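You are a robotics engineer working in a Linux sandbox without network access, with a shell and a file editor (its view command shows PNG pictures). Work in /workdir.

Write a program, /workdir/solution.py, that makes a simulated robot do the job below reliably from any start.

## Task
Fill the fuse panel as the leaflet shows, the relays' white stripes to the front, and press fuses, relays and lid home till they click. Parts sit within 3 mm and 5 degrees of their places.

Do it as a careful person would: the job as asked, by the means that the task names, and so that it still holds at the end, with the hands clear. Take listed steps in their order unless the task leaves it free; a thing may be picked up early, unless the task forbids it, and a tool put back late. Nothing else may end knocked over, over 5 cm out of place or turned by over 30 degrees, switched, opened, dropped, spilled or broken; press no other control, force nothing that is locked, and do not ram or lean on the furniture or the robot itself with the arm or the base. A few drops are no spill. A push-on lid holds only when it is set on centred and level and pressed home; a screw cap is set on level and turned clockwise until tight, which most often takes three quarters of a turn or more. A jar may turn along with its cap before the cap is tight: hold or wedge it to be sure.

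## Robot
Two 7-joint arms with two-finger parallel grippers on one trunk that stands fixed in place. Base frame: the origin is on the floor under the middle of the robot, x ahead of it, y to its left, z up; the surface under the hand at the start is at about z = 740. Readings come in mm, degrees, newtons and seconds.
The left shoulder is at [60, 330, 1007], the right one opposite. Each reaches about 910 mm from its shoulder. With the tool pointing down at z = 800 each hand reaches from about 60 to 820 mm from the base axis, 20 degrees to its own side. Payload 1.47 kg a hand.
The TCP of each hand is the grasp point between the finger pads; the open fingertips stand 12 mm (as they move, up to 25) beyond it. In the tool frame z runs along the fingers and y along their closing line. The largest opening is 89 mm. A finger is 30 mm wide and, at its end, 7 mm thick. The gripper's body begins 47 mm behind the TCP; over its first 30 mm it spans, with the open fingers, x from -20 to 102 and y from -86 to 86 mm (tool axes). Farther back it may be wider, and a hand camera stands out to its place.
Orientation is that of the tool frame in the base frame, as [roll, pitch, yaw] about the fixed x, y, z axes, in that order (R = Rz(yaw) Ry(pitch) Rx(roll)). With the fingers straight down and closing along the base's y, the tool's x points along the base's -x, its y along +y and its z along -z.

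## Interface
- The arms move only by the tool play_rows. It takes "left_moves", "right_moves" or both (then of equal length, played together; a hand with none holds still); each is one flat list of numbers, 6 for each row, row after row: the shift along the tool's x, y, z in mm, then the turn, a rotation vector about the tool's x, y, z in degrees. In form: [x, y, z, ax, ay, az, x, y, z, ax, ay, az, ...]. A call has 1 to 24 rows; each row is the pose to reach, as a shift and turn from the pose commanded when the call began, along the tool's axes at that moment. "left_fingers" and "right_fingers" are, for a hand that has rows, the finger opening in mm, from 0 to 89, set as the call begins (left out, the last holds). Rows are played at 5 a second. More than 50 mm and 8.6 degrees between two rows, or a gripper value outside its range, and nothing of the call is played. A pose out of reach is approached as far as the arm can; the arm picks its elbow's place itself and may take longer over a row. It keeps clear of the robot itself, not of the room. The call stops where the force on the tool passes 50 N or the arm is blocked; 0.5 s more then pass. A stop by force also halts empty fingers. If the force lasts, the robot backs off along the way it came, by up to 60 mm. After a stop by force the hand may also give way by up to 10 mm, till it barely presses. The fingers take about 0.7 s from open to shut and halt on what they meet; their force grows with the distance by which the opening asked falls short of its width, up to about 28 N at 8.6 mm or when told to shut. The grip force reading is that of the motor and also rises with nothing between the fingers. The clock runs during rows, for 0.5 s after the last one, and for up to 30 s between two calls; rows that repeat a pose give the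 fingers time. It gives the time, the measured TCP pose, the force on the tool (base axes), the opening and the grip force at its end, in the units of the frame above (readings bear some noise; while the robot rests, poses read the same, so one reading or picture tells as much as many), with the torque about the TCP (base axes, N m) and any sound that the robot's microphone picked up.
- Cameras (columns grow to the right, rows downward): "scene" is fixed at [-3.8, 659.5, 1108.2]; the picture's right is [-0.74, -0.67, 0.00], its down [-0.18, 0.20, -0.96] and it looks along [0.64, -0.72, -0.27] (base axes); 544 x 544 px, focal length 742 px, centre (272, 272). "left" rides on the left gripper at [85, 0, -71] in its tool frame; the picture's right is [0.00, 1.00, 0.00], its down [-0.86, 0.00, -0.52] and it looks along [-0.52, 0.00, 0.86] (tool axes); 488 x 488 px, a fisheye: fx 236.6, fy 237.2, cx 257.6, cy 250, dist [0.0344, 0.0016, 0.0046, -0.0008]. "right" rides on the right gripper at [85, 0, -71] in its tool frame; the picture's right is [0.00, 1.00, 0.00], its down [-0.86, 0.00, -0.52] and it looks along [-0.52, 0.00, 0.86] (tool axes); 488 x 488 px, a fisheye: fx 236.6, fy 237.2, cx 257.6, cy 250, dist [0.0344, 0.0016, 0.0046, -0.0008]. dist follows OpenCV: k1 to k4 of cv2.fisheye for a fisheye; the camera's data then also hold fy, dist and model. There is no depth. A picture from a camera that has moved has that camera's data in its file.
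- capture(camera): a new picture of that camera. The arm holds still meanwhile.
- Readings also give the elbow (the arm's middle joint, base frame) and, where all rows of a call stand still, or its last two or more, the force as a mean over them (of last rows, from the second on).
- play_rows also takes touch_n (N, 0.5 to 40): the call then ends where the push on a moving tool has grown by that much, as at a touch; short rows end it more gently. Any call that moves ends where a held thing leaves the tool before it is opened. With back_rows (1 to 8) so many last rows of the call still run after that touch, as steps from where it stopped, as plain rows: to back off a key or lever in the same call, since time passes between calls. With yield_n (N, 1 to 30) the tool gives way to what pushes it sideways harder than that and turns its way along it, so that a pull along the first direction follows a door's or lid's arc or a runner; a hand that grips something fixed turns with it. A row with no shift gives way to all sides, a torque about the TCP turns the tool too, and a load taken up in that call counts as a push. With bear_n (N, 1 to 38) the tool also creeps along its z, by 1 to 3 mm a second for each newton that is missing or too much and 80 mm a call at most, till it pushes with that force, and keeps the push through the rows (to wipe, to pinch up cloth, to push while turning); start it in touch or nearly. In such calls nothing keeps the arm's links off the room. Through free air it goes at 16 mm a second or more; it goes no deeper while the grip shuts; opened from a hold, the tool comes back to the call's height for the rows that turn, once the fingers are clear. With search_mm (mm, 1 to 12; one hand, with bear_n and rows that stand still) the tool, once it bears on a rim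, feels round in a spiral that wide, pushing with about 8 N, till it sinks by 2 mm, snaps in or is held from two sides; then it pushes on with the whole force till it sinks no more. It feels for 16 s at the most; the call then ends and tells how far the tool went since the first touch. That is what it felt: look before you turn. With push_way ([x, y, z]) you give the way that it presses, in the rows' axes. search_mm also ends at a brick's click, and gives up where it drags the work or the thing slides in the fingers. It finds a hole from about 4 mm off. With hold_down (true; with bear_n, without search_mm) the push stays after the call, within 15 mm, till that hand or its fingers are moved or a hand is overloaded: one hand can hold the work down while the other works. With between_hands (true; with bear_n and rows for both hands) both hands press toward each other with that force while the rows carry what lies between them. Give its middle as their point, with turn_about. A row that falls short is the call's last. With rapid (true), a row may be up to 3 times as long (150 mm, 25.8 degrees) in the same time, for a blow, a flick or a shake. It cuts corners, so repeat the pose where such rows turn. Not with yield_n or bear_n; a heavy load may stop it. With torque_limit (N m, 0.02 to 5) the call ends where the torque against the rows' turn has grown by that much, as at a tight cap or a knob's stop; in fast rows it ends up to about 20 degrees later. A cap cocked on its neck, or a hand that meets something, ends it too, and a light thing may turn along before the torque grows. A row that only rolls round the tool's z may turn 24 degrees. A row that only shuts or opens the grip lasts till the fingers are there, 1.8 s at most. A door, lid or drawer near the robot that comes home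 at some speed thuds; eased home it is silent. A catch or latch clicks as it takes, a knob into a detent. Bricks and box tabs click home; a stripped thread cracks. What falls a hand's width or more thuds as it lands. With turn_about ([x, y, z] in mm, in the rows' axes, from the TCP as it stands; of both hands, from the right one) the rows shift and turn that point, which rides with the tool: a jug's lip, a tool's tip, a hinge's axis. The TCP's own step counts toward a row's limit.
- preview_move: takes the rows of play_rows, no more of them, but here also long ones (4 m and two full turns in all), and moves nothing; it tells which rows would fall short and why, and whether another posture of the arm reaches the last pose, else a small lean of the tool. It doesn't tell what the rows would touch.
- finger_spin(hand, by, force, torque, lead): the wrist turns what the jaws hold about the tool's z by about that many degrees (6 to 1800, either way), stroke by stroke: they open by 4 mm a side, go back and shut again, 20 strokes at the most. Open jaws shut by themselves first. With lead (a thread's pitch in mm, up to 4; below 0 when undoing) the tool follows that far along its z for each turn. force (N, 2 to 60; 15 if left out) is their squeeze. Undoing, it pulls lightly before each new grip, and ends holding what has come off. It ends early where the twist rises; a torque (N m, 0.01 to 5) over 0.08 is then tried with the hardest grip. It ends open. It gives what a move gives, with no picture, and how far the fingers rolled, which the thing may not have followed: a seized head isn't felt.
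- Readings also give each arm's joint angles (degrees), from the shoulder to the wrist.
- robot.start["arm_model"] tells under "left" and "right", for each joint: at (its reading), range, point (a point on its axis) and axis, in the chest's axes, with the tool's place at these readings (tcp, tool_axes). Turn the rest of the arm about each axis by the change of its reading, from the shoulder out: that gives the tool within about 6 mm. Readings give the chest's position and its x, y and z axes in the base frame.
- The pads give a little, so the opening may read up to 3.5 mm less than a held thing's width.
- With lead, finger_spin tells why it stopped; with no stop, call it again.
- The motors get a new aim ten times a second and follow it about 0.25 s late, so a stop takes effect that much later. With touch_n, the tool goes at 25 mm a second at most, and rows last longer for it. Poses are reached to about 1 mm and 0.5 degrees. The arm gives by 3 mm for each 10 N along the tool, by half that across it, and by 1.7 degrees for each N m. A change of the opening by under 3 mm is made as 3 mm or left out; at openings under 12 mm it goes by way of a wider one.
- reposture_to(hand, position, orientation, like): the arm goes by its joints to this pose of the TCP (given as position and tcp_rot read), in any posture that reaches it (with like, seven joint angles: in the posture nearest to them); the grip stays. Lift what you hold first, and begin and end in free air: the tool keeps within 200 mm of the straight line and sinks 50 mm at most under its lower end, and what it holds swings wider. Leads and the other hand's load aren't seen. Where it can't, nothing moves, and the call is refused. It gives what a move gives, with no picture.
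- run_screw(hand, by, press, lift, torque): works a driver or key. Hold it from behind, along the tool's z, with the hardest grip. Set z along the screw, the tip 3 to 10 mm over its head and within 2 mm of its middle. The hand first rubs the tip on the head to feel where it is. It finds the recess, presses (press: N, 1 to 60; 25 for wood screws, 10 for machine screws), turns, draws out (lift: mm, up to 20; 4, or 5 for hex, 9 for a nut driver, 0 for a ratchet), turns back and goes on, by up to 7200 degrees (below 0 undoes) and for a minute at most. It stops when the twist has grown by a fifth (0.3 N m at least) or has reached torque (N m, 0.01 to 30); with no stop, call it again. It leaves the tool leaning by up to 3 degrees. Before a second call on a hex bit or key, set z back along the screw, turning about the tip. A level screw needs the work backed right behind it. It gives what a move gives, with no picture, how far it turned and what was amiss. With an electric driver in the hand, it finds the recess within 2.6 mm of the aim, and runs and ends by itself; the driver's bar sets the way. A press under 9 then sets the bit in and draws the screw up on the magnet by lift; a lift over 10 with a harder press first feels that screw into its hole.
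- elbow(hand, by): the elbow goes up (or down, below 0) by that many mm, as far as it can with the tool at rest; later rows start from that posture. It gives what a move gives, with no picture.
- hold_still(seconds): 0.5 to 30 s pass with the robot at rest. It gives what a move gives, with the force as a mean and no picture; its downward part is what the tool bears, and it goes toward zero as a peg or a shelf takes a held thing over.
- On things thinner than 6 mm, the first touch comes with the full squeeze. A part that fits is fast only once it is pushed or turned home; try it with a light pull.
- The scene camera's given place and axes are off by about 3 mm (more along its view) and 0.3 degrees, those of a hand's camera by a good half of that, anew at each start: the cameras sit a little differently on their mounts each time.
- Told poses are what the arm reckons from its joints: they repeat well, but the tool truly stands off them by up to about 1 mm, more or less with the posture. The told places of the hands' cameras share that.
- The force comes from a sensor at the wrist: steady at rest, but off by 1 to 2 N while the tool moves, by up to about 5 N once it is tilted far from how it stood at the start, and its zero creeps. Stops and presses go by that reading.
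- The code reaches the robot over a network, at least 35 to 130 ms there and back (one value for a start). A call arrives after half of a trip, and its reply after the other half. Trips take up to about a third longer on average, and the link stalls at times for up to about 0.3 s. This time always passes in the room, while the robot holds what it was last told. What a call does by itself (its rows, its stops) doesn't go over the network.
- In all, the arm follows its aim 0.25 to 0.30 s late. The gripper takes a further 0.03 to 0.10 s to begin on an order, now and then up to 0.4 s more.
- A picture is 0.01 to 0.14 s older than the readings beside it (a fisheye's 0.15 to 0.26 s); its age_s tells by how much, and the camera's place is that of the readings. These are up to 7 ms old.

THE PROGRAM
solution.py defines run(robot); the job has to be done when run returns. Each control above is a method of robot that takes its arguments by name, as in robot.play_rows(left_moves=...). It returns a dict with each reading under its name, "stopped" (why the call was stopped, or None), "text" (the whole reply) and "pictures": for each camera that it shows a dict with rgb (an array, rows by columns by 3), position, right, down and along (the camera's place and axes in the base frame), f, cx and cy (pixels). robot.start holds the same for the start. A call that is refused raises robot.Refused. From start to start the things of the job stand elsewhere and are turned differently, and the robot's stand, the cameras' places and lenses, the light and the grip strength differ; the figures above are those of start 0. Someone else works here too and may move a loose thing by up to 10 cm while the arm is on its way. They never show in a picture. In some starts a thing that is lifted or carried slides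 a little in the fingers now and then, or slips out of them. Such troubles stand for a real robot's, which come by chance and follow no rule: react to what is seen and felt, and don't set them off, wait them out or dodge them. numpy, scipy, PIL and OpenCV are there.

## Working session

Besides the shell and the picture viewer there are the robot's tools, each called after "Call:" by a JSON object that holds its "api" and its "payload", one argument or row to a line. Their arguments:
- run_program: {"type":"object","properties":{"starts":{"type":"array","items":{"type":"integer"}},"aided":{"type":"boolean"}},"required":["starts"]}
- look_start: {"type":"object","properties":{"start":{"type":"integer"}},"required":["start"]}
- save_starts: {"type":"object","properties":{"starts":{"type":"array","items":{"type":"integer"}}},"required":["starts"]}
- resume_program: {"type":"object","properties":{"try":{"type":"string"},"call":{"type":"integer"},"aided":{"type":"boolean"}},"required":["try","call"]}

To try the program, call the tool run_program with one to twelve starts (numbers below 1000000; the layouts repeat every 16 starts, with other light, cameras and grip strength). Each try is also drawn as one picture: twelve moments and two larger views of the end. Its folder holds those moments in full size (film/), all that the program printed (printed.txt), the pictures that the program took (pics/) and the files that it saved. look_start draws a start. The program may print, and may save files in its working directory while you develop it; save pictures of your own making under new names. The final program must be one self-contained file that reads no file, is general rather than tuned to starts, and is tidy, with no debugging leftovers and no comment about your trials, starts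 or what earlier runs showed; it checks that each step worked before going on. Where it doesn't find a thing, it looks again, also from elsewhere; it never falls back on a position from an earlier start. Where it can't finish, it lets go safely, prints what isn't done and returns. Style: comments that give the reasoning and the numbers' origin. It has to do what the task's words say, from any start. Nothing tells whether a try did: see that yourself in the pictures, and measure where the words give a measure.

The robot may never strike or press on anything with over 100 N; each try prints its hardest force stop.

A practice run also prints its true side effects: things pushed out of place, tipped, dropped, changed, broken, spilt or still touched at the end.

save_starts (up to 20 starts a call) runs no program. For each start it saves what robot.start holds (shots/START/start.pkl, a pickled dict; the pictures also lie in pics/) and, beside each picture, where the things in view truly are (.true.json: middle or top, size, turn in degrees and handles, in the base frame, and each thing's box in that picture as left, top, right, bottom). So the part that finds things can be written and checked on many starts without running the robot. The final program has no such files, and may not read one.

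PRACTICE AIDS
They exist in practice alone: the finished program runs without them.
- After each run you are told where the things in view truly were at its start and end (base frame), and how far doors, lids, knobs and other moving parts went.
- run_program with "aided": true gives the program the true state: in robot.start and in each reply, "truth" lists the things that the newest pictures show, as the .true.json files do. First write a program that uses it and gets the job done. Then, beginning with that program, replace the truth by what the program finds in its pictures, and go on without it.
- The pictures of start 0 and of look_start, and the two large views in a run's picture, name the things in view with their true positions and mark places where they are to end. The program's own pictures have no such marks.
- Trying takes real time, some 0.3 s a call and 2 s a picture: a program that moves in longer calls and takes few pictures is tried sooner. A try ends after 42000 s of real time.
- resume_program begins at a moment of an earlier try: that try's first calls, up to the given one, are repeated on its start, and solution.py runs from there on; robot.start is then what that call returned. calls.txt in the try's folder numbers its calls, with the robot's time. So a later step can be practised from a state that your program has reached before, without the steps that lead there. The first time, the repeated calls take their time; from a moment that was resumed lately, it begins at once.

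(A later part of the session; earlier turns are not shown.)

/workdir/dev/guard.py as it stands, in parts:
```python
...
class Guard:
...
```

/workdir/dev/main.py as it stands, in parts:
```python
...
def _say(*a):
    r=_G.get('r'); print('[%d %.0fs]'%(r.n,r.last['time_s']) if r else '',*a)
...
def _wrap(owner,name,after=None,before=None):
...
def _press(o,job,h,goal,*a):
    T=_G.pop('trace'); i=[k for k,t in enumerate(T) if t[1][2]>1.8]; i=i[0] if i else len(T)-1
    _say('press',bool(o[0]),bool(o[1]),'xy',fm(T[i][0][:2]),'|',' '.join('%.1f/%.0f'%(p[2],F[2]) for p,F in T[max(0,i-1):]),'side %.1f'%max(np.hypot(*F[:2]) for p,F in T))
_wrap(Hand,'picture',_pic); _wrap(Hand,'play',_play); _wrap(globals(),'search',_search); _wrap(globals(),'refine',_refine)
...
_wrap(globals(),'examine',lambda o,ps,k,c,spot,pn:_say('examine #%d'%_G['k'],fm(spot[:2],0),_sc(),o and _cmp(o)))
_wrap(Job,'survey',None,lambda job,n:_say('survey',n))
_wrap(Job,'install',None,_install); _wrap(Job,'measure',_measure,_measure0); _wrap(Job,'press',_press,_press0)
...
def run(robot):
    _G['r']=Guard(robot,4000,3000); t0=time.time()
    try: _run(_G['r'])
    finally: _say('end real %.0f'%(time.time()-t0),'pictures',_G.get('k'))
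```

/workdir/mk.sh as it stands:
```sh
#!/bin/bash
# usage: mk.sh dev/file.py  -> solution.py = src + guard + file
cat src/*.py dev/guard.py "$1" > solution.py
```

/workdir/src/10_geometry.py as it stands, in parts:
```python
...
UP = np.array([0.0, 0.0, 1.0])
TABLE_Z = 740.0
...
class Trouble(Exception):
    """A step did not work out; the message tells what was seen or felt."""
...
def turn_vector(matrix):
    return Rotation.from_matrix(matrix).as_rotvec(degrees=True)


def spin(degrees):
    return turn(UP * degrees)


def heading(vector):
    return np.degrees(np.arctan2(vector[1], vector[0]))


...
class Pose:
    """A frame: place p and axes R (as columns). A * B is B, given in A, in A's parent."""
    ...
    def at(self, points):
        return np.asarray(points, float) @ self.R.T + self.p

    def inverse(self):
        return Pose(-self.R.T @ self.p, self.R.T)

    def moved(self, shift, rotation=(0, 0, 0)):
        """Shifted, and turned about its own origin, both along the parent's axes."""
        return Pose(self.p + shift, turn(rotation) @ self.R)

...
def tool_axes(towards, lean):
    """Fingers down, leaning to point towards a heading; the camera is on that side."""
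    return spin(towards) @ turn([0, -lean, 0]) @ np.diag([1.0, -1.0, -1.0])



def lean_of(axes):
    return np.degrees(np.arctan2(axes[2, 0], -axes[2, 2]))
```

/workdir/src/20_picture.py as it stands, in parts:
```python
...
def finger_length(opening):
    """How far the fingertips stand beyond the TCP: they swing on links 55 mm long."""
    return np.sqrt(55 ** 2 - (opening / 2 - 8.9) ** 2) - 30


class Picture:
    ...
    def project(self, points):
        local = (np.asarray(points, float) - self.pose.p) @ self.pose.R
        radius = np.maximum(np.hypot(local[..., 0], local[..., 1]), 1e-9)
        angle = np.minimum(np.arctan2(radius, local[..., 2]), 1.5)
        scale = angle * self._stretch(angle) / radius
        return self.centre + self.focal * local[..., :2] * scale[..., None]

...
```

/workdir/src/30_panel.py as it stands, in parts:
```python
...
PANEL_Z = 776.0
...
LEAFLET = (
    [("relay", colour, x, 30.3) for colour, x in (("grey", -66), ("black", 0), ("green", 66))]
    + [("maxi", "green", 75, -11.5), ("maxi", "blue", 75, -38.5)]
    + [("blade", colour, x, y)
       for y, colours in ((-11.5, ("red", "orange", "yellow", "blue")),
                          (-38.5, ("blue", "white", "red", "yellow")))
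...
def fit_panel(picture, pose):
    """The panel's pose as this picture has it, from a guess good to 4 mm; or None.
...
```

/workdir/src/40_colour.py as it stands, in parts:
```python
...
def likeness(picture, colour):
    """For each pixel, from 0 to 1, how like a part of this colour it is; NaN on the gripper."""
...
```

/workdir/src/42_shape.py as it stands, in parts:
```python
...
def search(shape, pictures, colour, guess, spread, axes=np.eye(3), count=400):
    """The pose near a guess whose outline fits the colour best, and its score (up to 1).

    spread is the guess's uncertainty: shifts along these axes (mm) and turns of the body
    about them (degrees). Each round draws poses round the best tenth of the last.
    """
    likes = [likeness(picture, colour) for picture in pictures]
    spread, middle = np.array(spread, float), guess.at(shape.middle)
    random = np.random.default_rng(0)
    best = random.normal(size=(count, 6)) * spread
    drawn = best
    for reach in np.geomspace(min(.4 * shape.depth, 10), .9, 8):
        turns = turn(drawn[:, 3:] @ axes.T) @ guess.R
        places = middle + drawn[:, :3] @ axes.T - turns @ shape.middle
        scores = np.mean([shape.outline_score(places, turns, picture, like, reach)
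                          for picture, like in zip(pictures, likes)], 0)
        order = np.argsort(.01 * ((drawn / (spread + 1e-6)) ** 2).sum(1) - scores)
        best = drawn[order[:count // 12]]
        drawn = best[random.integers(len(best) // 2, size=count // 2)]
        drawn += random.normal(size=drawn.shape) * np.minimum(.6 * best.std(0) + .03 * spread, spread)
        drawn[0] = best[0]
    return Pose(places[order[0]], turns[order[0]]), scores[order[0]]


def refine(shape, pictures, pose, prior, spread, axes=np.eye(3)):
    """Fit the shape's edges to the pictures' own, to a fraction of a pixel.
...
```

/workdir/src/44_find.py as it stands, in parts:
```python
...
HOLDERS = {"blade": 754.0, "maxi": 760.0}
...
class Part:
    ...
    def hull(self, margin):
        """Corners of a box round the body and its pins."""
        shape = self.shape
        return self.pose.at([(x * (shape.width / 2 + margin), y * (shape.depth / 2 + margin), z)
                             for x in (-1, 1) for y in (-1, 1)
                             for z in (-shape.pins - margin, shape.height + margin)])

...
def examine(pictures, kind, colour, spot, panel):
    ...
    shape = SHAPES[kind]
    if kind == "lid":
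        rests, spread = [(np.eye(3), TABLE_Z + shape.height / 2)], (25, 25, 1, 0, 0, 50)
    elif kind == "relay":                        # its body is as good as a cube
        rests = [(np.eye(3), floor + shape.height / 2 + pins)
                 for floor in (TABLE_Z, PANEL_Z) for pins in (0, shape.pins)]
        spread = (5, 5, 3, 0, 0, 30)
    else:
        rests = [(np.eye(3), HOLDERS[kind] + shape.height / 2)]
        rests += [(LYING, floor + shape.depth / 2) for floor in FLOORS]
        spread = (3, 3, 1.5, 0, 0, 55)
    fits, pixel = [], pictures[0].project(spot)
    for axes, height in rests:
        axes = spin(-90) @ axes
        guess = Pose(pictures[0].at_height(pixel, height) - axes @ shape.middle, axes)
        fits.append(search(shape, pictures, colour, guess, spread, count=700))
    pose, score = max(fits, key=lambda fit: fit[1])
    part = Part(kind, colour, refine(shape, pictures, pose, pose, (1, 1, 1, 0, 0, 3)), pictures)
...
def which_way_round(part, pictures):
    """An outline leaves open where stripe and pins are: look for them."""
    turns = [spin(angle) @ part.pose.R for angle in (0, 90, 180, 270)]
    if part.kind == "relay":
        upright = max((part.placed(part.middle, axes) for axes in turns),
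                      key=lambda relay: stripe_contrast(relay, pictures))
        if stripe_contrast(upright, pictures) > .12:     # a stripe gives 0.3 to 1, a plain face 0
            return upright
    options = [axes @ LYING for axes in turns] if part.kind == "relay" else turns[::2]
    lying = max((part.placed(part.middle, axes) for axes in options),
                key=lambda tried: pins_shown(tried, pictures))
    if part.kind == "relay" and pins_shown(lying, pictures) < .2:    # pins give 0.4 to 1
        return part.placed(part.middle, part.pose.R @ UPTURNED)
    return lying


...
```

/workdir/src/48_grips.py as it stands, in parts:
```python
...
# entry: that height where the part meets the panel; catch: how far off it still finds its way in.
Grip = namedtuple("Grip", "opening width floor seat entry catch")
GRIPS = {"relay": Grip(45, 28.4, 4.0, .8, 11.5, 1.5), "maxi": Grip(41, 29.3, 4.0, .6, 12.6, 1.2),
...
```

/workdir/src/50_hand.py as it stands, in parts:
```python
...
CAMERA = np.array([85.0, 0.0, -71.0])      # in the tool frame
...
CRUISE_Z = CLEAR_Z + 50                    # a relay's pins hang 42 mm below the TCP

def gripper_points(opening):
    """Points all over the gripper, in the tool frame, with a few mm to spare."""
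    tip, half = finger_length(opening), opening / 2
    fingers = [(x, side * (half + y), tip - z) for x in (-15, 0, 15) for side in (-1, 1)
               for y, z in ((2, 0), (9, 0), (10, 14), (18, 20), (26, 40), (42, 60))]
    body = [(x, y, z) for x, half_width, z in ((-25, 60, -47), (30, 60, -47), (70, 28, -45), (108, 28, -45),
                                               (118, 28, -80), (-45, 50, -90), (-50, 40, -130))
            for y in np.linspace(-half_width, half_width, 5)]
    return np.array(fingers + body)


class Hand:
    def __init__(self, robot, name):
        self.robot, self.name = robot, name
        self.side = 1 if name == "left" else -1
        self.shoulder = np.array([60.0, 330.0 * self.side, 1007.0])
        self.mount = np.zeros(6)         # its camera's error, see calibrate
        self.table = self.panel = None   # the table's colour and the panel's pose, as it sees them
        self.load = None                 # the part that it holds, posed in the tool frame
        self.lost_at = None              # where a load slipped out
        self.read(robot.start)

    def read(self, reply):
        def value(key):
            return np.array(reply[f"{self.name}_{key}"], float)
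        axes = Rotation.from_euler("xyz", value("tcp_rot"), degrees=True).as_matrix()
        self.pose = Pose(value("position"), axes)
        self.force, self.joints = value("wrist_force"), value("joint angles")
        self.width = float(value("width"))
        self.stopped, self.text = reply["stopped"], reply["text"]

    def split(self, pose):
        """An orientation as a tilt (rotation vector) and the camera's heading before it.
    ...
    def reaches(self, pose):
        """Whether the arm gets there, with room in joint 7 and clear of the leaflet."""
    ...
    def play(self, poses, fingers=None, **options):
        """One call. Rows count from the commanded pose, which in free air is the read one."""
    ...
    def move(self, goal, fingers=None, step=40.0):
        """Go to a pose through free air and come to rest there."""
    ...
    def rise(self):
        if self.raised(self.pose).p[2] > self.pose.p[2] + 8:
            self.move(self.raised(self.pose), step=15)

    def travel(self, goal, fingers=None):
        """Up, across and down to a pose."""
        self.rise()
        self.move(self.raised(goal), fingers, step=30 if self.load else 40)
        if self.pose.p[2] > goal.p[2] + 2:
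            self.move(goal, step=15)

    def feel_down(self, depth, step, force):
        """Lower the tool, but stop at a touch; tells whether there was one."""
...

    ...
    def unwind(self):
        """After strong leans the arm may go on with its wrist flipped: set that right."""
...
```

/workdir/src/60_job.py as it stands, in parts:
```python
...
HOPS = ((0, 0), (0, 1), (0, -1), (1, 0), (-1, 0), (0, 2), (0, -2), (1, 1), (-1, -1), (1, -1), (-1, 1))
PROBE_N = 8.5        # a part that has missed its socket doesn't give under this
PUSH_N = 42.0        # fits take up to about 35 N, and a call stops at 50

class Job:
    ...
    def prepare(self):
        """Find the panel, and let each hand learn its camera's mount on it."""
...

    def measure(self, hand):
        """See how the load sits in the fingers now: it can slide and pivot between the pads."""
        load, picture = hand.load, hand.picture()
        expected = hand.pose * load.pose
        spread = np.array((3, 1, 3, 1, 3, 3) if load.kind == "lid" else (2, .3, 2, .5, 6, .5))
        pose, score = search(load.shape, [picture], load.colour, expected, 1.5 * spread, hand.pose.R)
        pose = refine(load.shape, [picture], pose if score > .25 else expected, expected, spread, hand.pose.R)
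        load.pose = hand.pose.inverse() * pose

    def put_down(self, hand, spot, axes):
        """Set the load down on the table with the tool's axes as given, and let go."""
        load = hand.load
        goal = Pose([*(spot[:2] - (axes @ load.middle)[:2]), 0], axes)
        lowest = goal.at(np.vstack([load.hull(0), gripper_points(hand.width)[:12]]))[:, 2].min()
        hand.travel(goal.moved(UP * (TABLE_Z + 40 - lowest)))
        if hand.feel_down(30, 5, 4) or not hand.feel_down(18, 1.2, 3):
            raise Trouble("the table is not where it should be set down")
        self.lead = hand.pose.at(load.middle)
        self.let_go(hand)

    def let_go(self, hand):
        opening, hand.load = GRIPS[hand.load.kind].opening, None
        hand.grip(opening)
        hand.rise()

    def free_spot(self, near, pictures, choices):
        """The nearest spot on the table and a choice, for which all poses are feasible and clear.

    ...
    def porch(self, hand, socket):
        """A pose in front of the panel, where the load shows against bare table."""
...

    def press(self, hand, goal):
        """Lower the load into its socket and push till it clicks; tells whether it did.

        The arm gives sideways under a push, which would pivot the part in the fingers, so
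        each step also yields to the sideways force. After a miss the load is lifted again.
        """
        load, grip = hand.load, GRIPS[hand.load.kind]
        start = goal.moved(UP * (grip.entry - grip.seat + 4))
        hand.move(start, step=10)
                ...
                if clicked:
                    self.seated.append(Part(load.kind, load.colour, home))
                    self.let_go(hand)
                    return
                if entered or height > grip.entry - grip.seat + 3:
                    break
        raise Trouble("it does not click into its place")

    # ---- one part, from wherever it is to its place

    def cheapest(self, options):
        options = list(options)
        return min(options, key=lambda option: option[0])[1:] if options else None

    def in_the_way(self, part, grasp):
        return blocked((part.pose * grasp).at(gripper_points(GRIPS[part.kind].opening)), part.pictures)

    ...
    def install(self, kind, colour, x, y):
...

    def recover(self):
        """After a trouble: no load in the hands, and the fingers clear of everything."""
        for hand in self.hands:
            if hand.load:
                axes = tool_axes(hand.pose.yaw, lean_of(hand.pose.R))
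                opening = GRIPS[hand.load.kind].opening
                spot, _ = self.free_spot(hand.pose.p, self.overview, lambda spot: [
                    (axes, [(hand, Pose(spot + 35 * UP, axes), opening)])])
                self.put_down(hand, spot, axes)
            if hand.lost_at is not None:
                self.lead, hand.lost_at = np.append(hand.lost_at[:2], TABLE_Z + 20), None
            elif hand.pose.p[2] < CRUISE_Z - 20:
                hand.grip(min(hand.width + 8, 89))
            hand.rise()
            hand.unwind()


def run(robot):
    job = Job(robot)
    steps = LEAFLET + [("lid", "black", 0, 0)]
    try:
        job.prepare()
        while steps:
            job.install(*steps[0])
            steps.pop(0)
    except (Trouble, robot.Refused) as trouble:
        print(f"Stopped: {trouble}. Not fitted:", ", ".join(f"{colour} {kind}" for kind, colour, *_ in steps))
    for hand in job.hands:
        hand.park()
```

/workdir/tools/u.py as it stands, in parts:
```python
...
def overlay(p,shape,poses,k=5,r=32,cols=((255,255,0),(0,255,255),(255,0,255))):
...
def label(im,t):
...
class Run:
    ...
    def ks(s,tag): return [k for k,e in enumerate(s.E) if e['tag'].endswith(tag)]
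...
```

View /workdir/view/m.png

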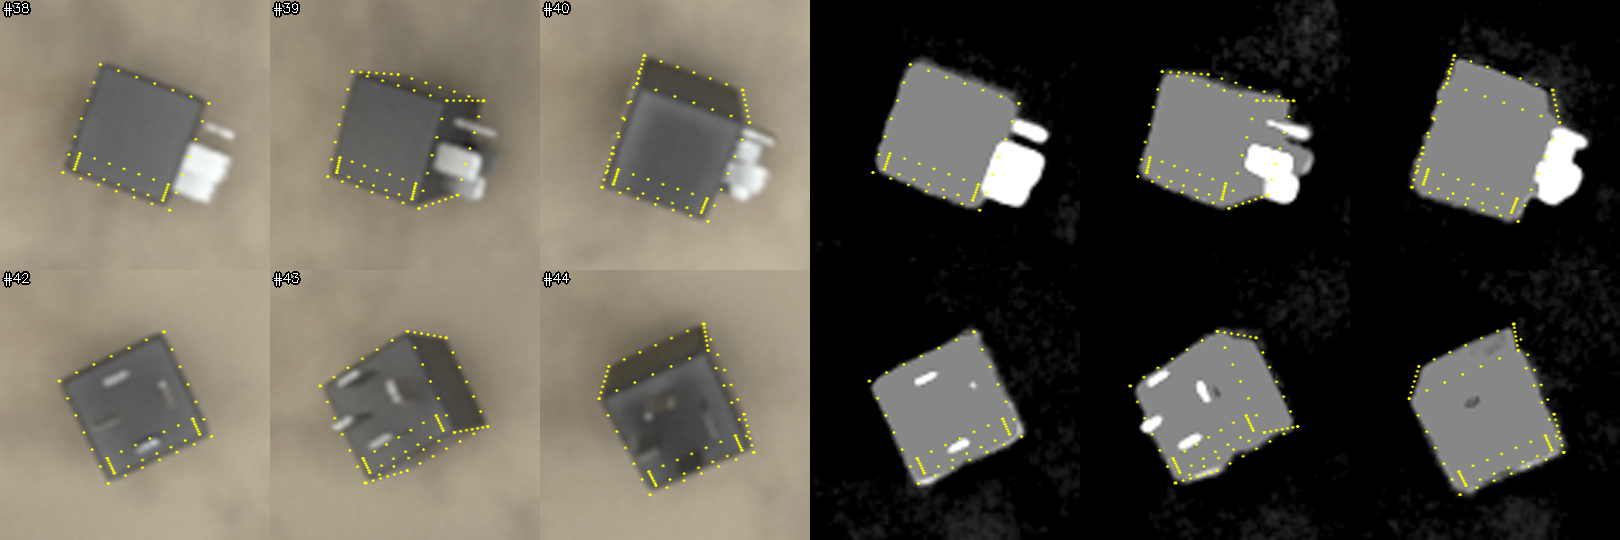

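```bash
cd /workdir && python3 - <<'E'
import re
def sub(path,a,b,n=1):
    s=open(path).read(); assert s.count(a)>=1,(path,a); open(path,'w').write(s.replace(a,b,n))
sub('src/42_shape.py','''    likes = [likeness(picture, colour) for picture in pictures]
    spread, middle = np.array(spread, float), guess.at(shape.middle)
''','''    spread, middle = np.array(spread, float), guess.at(shape.middle)
    likes = []
    for picture in pictures:
        # Fill in lettering and stripe, which are up to a fifth of the body wide.
        size = int(shape.depth / 5 * picture.focal[0] / np.linalg.norm(middle - picture.pose.p))
        like = likeness(picture, colour)
        filled = cv2.morphologyEx(np.nan_to_num(like), cv2.MORPH_CLOSE, np.ones((size | 1, size | 1)))
        likes.append(np.maximum(like, filled))
''')
sub('src/44_find.py','''    if part.kind == "relay":
        upright = max(''','''    # On its pins, a relay has its middle 24.6 mm above the table; else it is 13.7 mm.
    if part.kind == "relay" and part.middle[2] > TABLE_Z + 19:
        upright = max(''')
sub('src/44_find.py','''        rests = [(np.eye(3), HOLDERS[kind] + shape.height / 2)]
''','''        rests = [(np.eye(3), floor + shape.height / 2) for floor in (HOLDERS[kind], PANEL_Z + shape.pins)]
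''')
sub('src/50_hand.py','''        self.lost_at = None              # where a load slipped out
''','''        self.lost_at = None              # where a load slipped out
        self.clicked = False             # whether a fit was heard to snap
''')
sub('src/50_hand.py','''        self.stopped, self.text = reply["stopped"], reply["text"]
''','''        self.stopped, self.text = reply["stopped"], reply["text"]
        self.clicked |= "snap" in self.text
''')
s=open('src/60_job.py').read()
a=s.index('    def measure(self, hand):'); b=s.index('    def let_go(self, hand):')
s=s[:a]+'''    def measure(self, hand):
        """See how the load sits in the fingers now: it can slide and pivot between the pads."""
        load, picture = hand.load, hand.picture()
        expected, axes = hand.pose * load.pose, spin(hand.pose.yaw)
        wide, narrow = GRIPS[load.kind].slid, GRIPS[load.kind].held
        pose, score = search(load.shape, [picture], load.colour, expected, wide, axes)
        pose = refine(load.shape, [picture], pose if score > .25 else expected, expected, wide, axes)
        # One camera tells distance poorly, so a load that has hardly moved is held to where it was.
        if abs(picture.project(pose.at(load.shape.corners))
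               - picture.project(expected.at(load.shape.corners))).max() < 3.5:
            pose = refine(load.shape, [picture], pose, expected, narrow, axes)
        load.pose = hand.pose.inverse() * pose

    def put_down(self, hand, spot, axes):
        """Set the load down on the table with the tool's axes as given, and let go."""
        load = hand.load
        goal = Pose([*(spot[:2] - (axes @ load.middle)[:2]), 0], axes)
        lowest = goal.at(np.vstack([load.hull(0), gripper_points(hand.width)[:12]]))[:, 2].min()
        hand.travel(goal.moved(UP * (TABLE_Z + 40 - lowest)))
        start = hand.pose.p[2]
        touched = hand.feel_down(30, 5, 4) or hand.feel_down(33, 1.4, 3)
        if not touched or start - hand.pose.p[2] < 22:       # it may have slid down by 18 mm
            raise Trouble("the table is not where it should be set down")
        self.lead = hand.pose.at(load.middle)
        self.let_go(hand)

'''+s[b:]
a=s.index('    def press(self, hand, goal):'); b=s.index('    # ---- one part, from wherever')
s=s[:a]+'''    def press(self, hand, goal, above, probe=PUSH_N):
        """Lower the tool from above a goal till something clicks, or holds out against it.

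        The arm gives sideways under a push, which would pivot a part in the fingers, so each
        step also yields to the sideways force. What hasn't given way at the probing force is
        pushed no further. Gives the height of the first touch and how far it went from there.
        """
        hand.move(goal.moved(UP * above), step=10)
        hand.clicked = False
        rest, yielded, touch, height = hand.force, np.zeros(2), None, above
        deepest = max(-6, PANEL_Z + .5 - goal.at(fingertips(hand.width))[:, 2].min())
        for _ in range(50):
            force = hand.force - rest
            if touch is None and force[2] > 1.8:
                touch = height
            given = 0 if touch is None else touch - height
            if force[2] > (PUSH_N if given > .6 else probe) or height < deepest:
                break
            if touch is None:
                sideways = np.clip(.6 * (goal.p - hand.pose.p)[:2], -.6, .6) * (height > above - 6)
            else:
                sideways = .27 * force[:2]
                yielded += sideways
            hand.play([hand.pose.moved([*sideways, -2.5 if force[2] > probe else -1.7])])
            height = hand.pose.p[2] - goal.p[2]
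            if hand.clicked or hand.stopped:
                break
        if not hand.stopped:
            # The arm's stiffness is 1.15 N/mm: take the push off the way it came on.
            hand.play([hand.pose.moved([*-.8 * yielded, .75 * (hand.force - rest)[2]])] * 2)
        for _ in range(3):
            force = hand.force - rest
            if force[2] < 2.5:
                break
            hand.play([hand.pose.moved([*.27 * force[:2], .6 * force[2]])])
        return touch, 0 if touch is None else touch - height

    def seat(self, hand, x, y):
        """Bring the load to its socket, feel for the way in, and press it home."""
        load, grip = hand.load, GRIPS[hand.load.kind]
        entry = grip.entry - grip.seat
        for _ in range(3):
            hand.travel(self.porch(hand, (x, y)))
            self.measure(hand)
            home = self.home(load.kind, x, y, hand.panel)
            hover = (home * load.pose.inverse()).moved(UP * (entry + 14))
            if not (-8 < lean_of(hover.R) < 60 and hand.reaches(hover)):
                raise Trouble("it has turned in the fingers")
            hand.travel(hover)
            # Seen from here, socket and load share the errors of the arm and of the camera.
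            seen = load.kind != "lid" and fit_panel(hand.picture(), hand.panel)
            if seen:
                home = Pose(self.home(load.kind, x, y, seen).p, home.R)
            hops = list(HOPS)
            for number in range(len(HOPS)):
                goal = home * Pose([*np.multiply(hops.pop(0), 1.25 * grip.catch), 0]) * load.pose.inverse()
                touch, given = self.press(hand, goal, entry + 4, grip.probe)
                if load.kind == "lid" and not hand.clicked and touch is not None and touch < entry / 2:
                    given = entry                # it is over the rim, where it goes stiffly
                if hand.clicked or given > .6:
                    self.lead = home.at(load.shape.middle)
                    self.let_go(hand)
                    if not hand.clicked:
                        self.push_home(hand, Part(load.kind, load.colour, home), goal.R)
                    self.seated.append(Part(load.kind, load.colour, home))
                    return
                hand.play([hand.pose.moved(UP * (goal.p[2] + entry + 6 - hand.pose.p[2]))] * 2)
                # A miss tells the load's height, and with that its distance from the camera.
                error = (-6 if touch is None else touch) - entry
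                if abs(error) > 1 and load.kind != "lid":
                    sight = load.pose.p - CAMERA
                    load.pose = load.pose.moved(sight * error / -(hand.pose.R @ sight)[2])
                    hops = hops if number else list(HOPS)
                if abs(error) > 5:
                    break
        raise Trouble("it does not find its way in")

    def push_home(self, hand, part, axes):
        """The grip gave way before the click: push on the part's top with the shut fingers."""
        top = part.pose.at([0, -1, 64 if part.kind == "lid" else part.shape.height])
        axes = tool_axes(heading(axes[:, 0]), max(lean_of(axes), 5))
        goal = Pose(top - axes @ [-15, 0, finger_length(0)], axes)
        above = GRIPS[part.kind].entry - GRIPS[part.kind].seat + 6
        hand.travel(goal.moved(UP * (above + 10)), 0)
        for _ in range(2):
            self.press(hand, goal, above)
            if hand.clicked:
                return hand.rise()
        raise Trouble("it does not click home")

'''+s[b:]
s=s.replace('''PROBE_N = 8.5        # a part that has missed its socket doesn't give under this
''','')
a=s.index('    def recover(self):')
s=s[:a]+'''    def recover(self):
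        """After a trouble: no load in the hands, and the fingers clear of everything."""
        for hand in self.hands:
            for attempt in range(4):
                try:
                    if hand.load and attempt < 3:
                        axes, opening = hand.pose.R, GRIPS[hand.load.kind].opening
                        spot, _ = self.free_spot(
                            hand.pose.p - [60 * attempt, 0, 0], self.overview,
                            lambda spot: [(axes, [(hand, Pose(spot + 35 * UP, axes), opening)])])
                        self.put_down(hand, spot, axes)
                    if hand.lost_at is not None:
                        self.lead, hand.lost_at = np.append(hand.lost_at[:2], TABLE_Z + 20), None
                    elif hand.load or hand.pose.p[2] < CRUISE_Z - 20 and hand.width > 5:
                        hand.load = None
                        hand.grip(min(hand.width + 10, 89))
                    hand.rise()
                    hand.unwind()
                    break
                except (Trouble, hand.robot.Refused) as trouble:
                    print(f"While clearing the {hand.name} hand: {trouble}")


def run(robot):
    job = Job(robot)
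    steps = LEAFLET + [("lid", "black", 0, 0)]
    try:
        job.prepare()
        while steps:
            job.install(*steps[0])
            steps.pop(0)
    except (Trouble, robot.Refused) as trouble:
        print(f"Stopped: {trouble}. Not fitted:", ", ".join(f"{colour} {kind}" for kind, colour, *_ in steps))
    job.recover()
'''
open('src/60_job.py','w').write(s)
sub('src/50_hand.py','''def gripper_points(opening):''','''def fingertips(opening):
    """The corners of the fingers' ends, in the tool frame."""
    return np.array([(x, side * (opening / 2 + y), finger_length(opening))
                     for x in (-15, 15) for side in (-1, 1) for y in (0, 7)])


def gripper_points(opening):''')
sub('src/60_job.py','gripper_points(hand.width)[:12]','fingertips(hand.width)')
s=open('src/48_grips.py').read()
a=s.index('Grip = namedtuple'); b=s.index('LEANS =')
s=s[:a]+'''Grip = namedtuple("Grip", "opening width floor seat entry catch probe held slid")
GRIPS = {
    "relay": Grip(45, 28.4, 4, .8, 11.5, 1.5, 13, (.8, .4, .4, .5, 1.5, .5), (1.5, .4, 4, .5, 5, .5)),
    "maxi": Grip(41, 29.3, 4, .6, 12.6, 1.2, 9, (.8, .4, .4, .5, 3, .5), (1.5, .4, 3, .5, 10, .5)),
    "blade": Grip(27, 19.1, 3, .1, 6.5, 1, 9, (.8, .4, .4, .5, 3, .5), (1.5, .4, 3, .5, 10, .5)),
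    "lid": Grip(85, 69.9, 48, -12, 0, 1.8, 9, (1.5, .6, .5, .5, 1, 1), (3, 1, 3, 1, 3, 3))}
'''+s[b:]
open('src/48_grips.py','w').write(s)
sub('dev/main.py',"_say('press',bool(o[0]),bool(o[1]),","_say('press','CLICK' if h.clicked else 'no',")
sub('dev/main.py',"for p,F in T[max(0,i-1):]),","for p,F in T[max(0,i-1):]),")
sub('dev/main.py',"_wrap(Job,'survey'","_wrap(Job,'push_home',None,lambda *a:_say('push_home'))\n_wrap(Job,'survey'")
sub('dev/main.py',"Guard(robot,4000,3000)","Guard(robot,5000,4500)")
E
cat > tools/v_measure.py <<'E'
exec(open('/workdir/tools/u.py').read())
# re-run Job.measure offline on the saved pictures
class H: pass
ims=[]; kinds=sys.argv[1].split(',')
for n in sys.argv[2:]:
    R=Run(n)
    for k in R.ks('measure'):
        if R.E[k]['step'][0] not in kinds: continue
        p=R[k]; kind,colour=p.e['step'][:2]
        h=H(); h.pose=p.tool; h.load=Part(kind,colour,Pose(*p.e['load'])); h.picture=lambda:p
        was=h.pose*h.load.pose; Job.measure(None,h); now=h.pose*h.load.pose; sh=h.load.shape
        c=now.at(UP*((sh.height-sh.pins)/2 if kind!='lid' else 32)); c0=was.at(UP*((sh.height-sh.pins)/2 if kind!='lid' else 32))
        T=[t for t in p.e['truth'] or [] if (t['name'].startswith(colour+' '+kind) if kind!='lid' else 'lid' in t['name'])]
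        t=min(T,key=lambda t:np.linalg.norm(t['centre']-c)) if T else dict(centre=c*np.nan,tilt=None)
        print(n,k,colour,kind,'prior err',(c0-t['centre']).round(1),'err',(c-t['centre']).round(1),'tip',(now.at(-UP*sh.pins)-was.at(-UP*sh.pins)).round(1),'pitch %.1f'%turn_vector(now.R@was.R.T)[1],t['tilt'])
        kk,r=dict(relay=(3,55),maxi=(4,41),blade=(6,27),lid=(1,165))[kind]
        ims.append(cv2.resize(label(overlay(p,sh,[now,was],k=kk,r=r),'%s #%d %s'%(n,k,colour)),(330,330)))
ims=ims[:15]
rows=[np.hstack(ims[i:i+5]+[np.zeros_like(ims[0])]*(5-len(ims[i:i+5]))) for i in range(0,len(ims),5)]
cv2.imwrite('/workdir/view/m.png',np.vstack(rows)[...,::-1])
E
python3 tools/v_measure.py relay 028_start0 029_start0 029_start9
```

```text
028_start0 17 grey relay prior err [-1.6  0.5 -1.4] err [-1.4 -0.2 -1.4] tip [ 0.5 -0.6 -0.1] pitch -0.9 2
029_start0 19 grey relay prior err [-0.3 -0.4 -1.2] err [-0.4 -1.  -1.3] tip [ 0.2 -0.5 -0.1] pitch -0.8 1
029_start0 37 black relay prior err [1.9 0.  0. ] err [ 0.2 -0.3 -0.2] tip [-1.3 -0.3 -0.3] pitch -1.2 2
029_start0 47 green relay prior err [ 0.1 -0.5 -0.5] err [-0.5 -1.2 -0.5] tip [-1.  -0.6  0. ] pitch 1.1 1
029_start0 49 green relay prior err [ -1.3   0.5 -14.7] err [-0.6  0.5 -3. ] tip [ 0.5 -0.  11.7] pitch 0.8 3
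029_start0 51 green relay prior err [ -0.6  -0.7 -16.3] err [-2.9 -0.7 -6.2] tip [-2.4  0.  10.1] pitch 0.5 5
029_start9 29 grey relay prior err [-0.  -0.2 -0.6] err [ 0.2 -0.4 -1.7] tip [ 2.  -0.1 -1. ] pitch -5.4 1
029_start9 71 black relay prior err [-0.1 -0.6 -0.5] err [-0.2 -0.8 -2.6] tip [ 1.9 -0.2 -2. ] pitch -6.0 1
029_start9 89 green relay prior err [-0.5 -0.6 -0.8] err [-0.4 -0.8 -0.9] tip [ 0.4 -0.1 -0.1] pitch -0.7 0
029_start9 91 green relay prior err [ -0.1  -0.2 -13.6] err [-0.3 -0.3 -5.8] tip [ 0.5 -0.1  7.9] pitch -2.1 3
029_start9 93 green relay prior err [  2.2  -0.3 -10.9] err [ 0.1 -0.3 -2.1] tip [-1.3  0.   8.8] pitch -2.4 6
```

```bash
cd /workdir && python3 - <<'E'
s=open('src/60_job.py').read()
a=s.index('        wide, narrow = GRIPS[load.kind].slid'); b=s.index('    def put_down(')
s=s[:a]+'''        spread, wide = GRIPS[load.kind].held, GRIPS[load.kind].slid
        pose, score = search(load.shape, [picture], load.colour, expected, spread, axes)
        slid, slid_score = search(load.shape, [picture], load.colour, expected, wide, axes)
        # One camera tells distance poorly, so it counts as having slid only if that fits clearly better.
        if slid_score > score + .06:
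            pose, score, spread = slid, slid_score, wide
        if score > .2:
            load.pose = hand.pose.inverse() * refine(load.shape, [picture], pose, expected, spread, axes)

'''+s[b:]
open('src/60_job.py','w').write(s)
E
sed -i "s/was=h.pose\*h.load.pose; Job.measure(None,h);/was=h.pose*h.load.pose; SC.clear(); Job.measure(None,h);/; s/^class H: pass/class H: pass\nSC=[]; _s=search\ndef search(*a,**k):\n    o=_s(*a,**k); SC.append(round(float(o[1]),2)); return o/; s/print(n,k,colour,kind,/print(n,k,colour,kind,SC,/" tools/v_measure.py
python3 tools/v_measure.py relay 028_start0 029_start0 029_start9; ./mk.sh dev/main.py; python3 -c "import ast;ast.parse(open('solution.py').read())"
```

```text
028_start0 17 grey relay [0.42, 0.47] prior err [-1.6  0.5 -1.4] err [-1.4  0.5 -1.4] tip [ 0.5  0.  -0. ] pitch -0.9 2
029_start0 19 grey relay [0.42, 0.51] prior err [-0.3 -0.4 -1.2] err [-0.7 -1.1 -2. ] tip [ 0.4 -0.6 -0.8] pitch -2.4 1
029_start0 37 black relay [0.28, 0.44] prior err [1.9 0.  0. ] err [ 0.2 -0.3 -0.2] tip [-1.3 -0.3 -0.3] pitch -1.2 2
029_start0 47 green relay [0.41, 0.61] prior err [ 0.1 -0.5 -0.5] err [-0.6 -1.2 -0.6] tip [-1.1 -0.6 -0.1] pitch 1.4 1
029_start0 49 green relay [0.09, 0.73] prior err [ -1.3   0.5 -14.7] err [-0.6  0.5 -3. ] tip [ 0.5 -0.  11.7] pitch 0.8 3
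029_start0 51 green relay [0.31, 0.66] prior err [ -0.6  -0.7 -16.3] err [-2.9 -0.7 -6.2] tip [-2.4  0.  10.1] pitch 0.5 5
029_start9 29 grey relay [0.58, 0.61] prior err [-0.  -0.2 -0.6] err [ 0.6 -0.4 -0.6] tip [ 1.1 -0.2 -0. ] pitch -1.5 1
029_start9 71 black relay [0.53, 0.62] prior err [-0.1 -0.6 -0.5] err [-0.2 -0.8 -2.6] tip [ 1.9 -0.2 -2. ] pitch -6.0 1
029_start9 89 green relay [0.64, 0.65] prior err [-0.5 -0.6 -0.8] err [-0.4 -0.8 -0.9] tip [ 0.4 -0.1 -0.1] pitch -0.6 0
029_start9 91 green relay [0.09, 0.65] prior err [ -0.1  -0.2 -13.6] err [-0.3 -0.3 -5.8] tip [ 0.5 -0.1  7.9] pitch -2.1 3
029_start9 93 green relay [0.2, 0.67] prior err [  2.2  -0.3 -10.9] err [ 0.1 -0.3 -2.1] tip [-1.3  0.   8.8] pitch -2.4 6
```

```bash
cd /workdir && python3 - <<'E'
s=open('src/60_job.py').read()
a=s.index('        spread, wide = GRIPS[load.kind].held'); b=s.index('    def put_down(')
s=s[:a]+'''        grip, ends = GRIPS[load.kind], [(0, 0, 0), (0, 0, load.shape.height)]
        pose, score = search(load.shape, [picture], load.colour, expected, grip.slid, axes)
        # One camera tells distance and pitch poorly: unless it has clearly moved, the grasp tells those.
        moved = abs(picture.project(pose.at(ends)) - picture.project(expected.at(ends))).max() > 4.5
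        if score > .2:
            pose = refine(load.shape, [picture], pose, expected, grip.slid if moved else grip.held, axes)
            load.pose = hand.pose.inverse() * pose

'''+s[b:]
open('src/60_job.py','w').write(s)
E
python3 tools/v_measure.py relay 028_start0 029_start0 029_start9; ./mk.sh dev/main.py; python3 -c "import ast;ast.parse(open('solution.py').read())"
```

```text
028_start0 17 grey relay [0.47] prior err [-1.6  0.5 -1.4] err [-1.4  0.3 -1.4] tip [ 0.5 -0.1 -0. ] pitch -0.9 2
029_start0 19 grey relay [0.51] prior err [-0.3 -0.4 -1.2] err [-0.4 -1.1 -1.2] tip [ 0.2 -0.6 -0.1] pitch -0.8 1
029_start0 37 black relay [0.44] prior err [1.9 0.  0. ] err [ 0.4 -0.3  0.2] tip [-1.4 -0.3  0.1] pitch -0.5 2
029_start0 47 green relay [0.61] prior err [ 0.1 -0.5 -0.5] err [-0.6 -1.2 -0.5] tip [-1.  -0.6  0. ] pitch 1.1 1
029_start0 49 green relay [0.73] prior err [ -1.3   0.5 -14.7] err [-0.6  0.5 -3. ] tip [ 0.5 -0.  11.7] pitch 0.8 3
029_start0 51 green relay [0.66] prior err [ -0.6  -0.7 -16.3] err [-2.9 -0.7 -6.2] tip [-2.4  0.  10.1] pitch 0.5 5
029_start9 29 grey relay [0.61] prior err [-0.  -0.2 -0.6] err [ 0.6 -0.4 -0.6] tip [ 1.1 -0.2 -0. ] pitch -1.5 1
029_start9 71 black relay [0.62] prior err [-0.1 -0.6 -0.5] err [ 0.6 -0.8 -0.9] tip [ 1.3 -0.3 -0.4] pitch -1.8 1
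029_start9 89 green relay [0.65] prior err [-0.5 -0.6 -0.8] err [-0.4 -0.8 -0.9] tip [ 0.4 -0.1 -0.1] pitch -0.7 0
029_start9 91 green relay [0.65] prior err [ -0.1  -0.2 -13.6] err [-0.3 -0.3 -5.8] tip [ 0.5 -0.1  7.9] pitch -2.1 3
029_start9 93 green relay [0.67] prior err [  2.2  -0.3 -10.9] err [ 0.1 -0.3 -2.1] tip [-1.3  0.   8.8] pitch -2.4 6
```

```bash
cd /workdir && cat >> dev/main.py <<'E'
SKIP=[]
_inst=Job.install
def _install2(job,*step):
    if step[:2] in SKIP or step[0] in SKIP: return
    _inst(job,*step)
Job.install=_install2
E
./mk.sh dev/main.py; echo "SKIP=[('relay','grey'),('relay','green')]" >> solution.py
```

```text
(no output)
```

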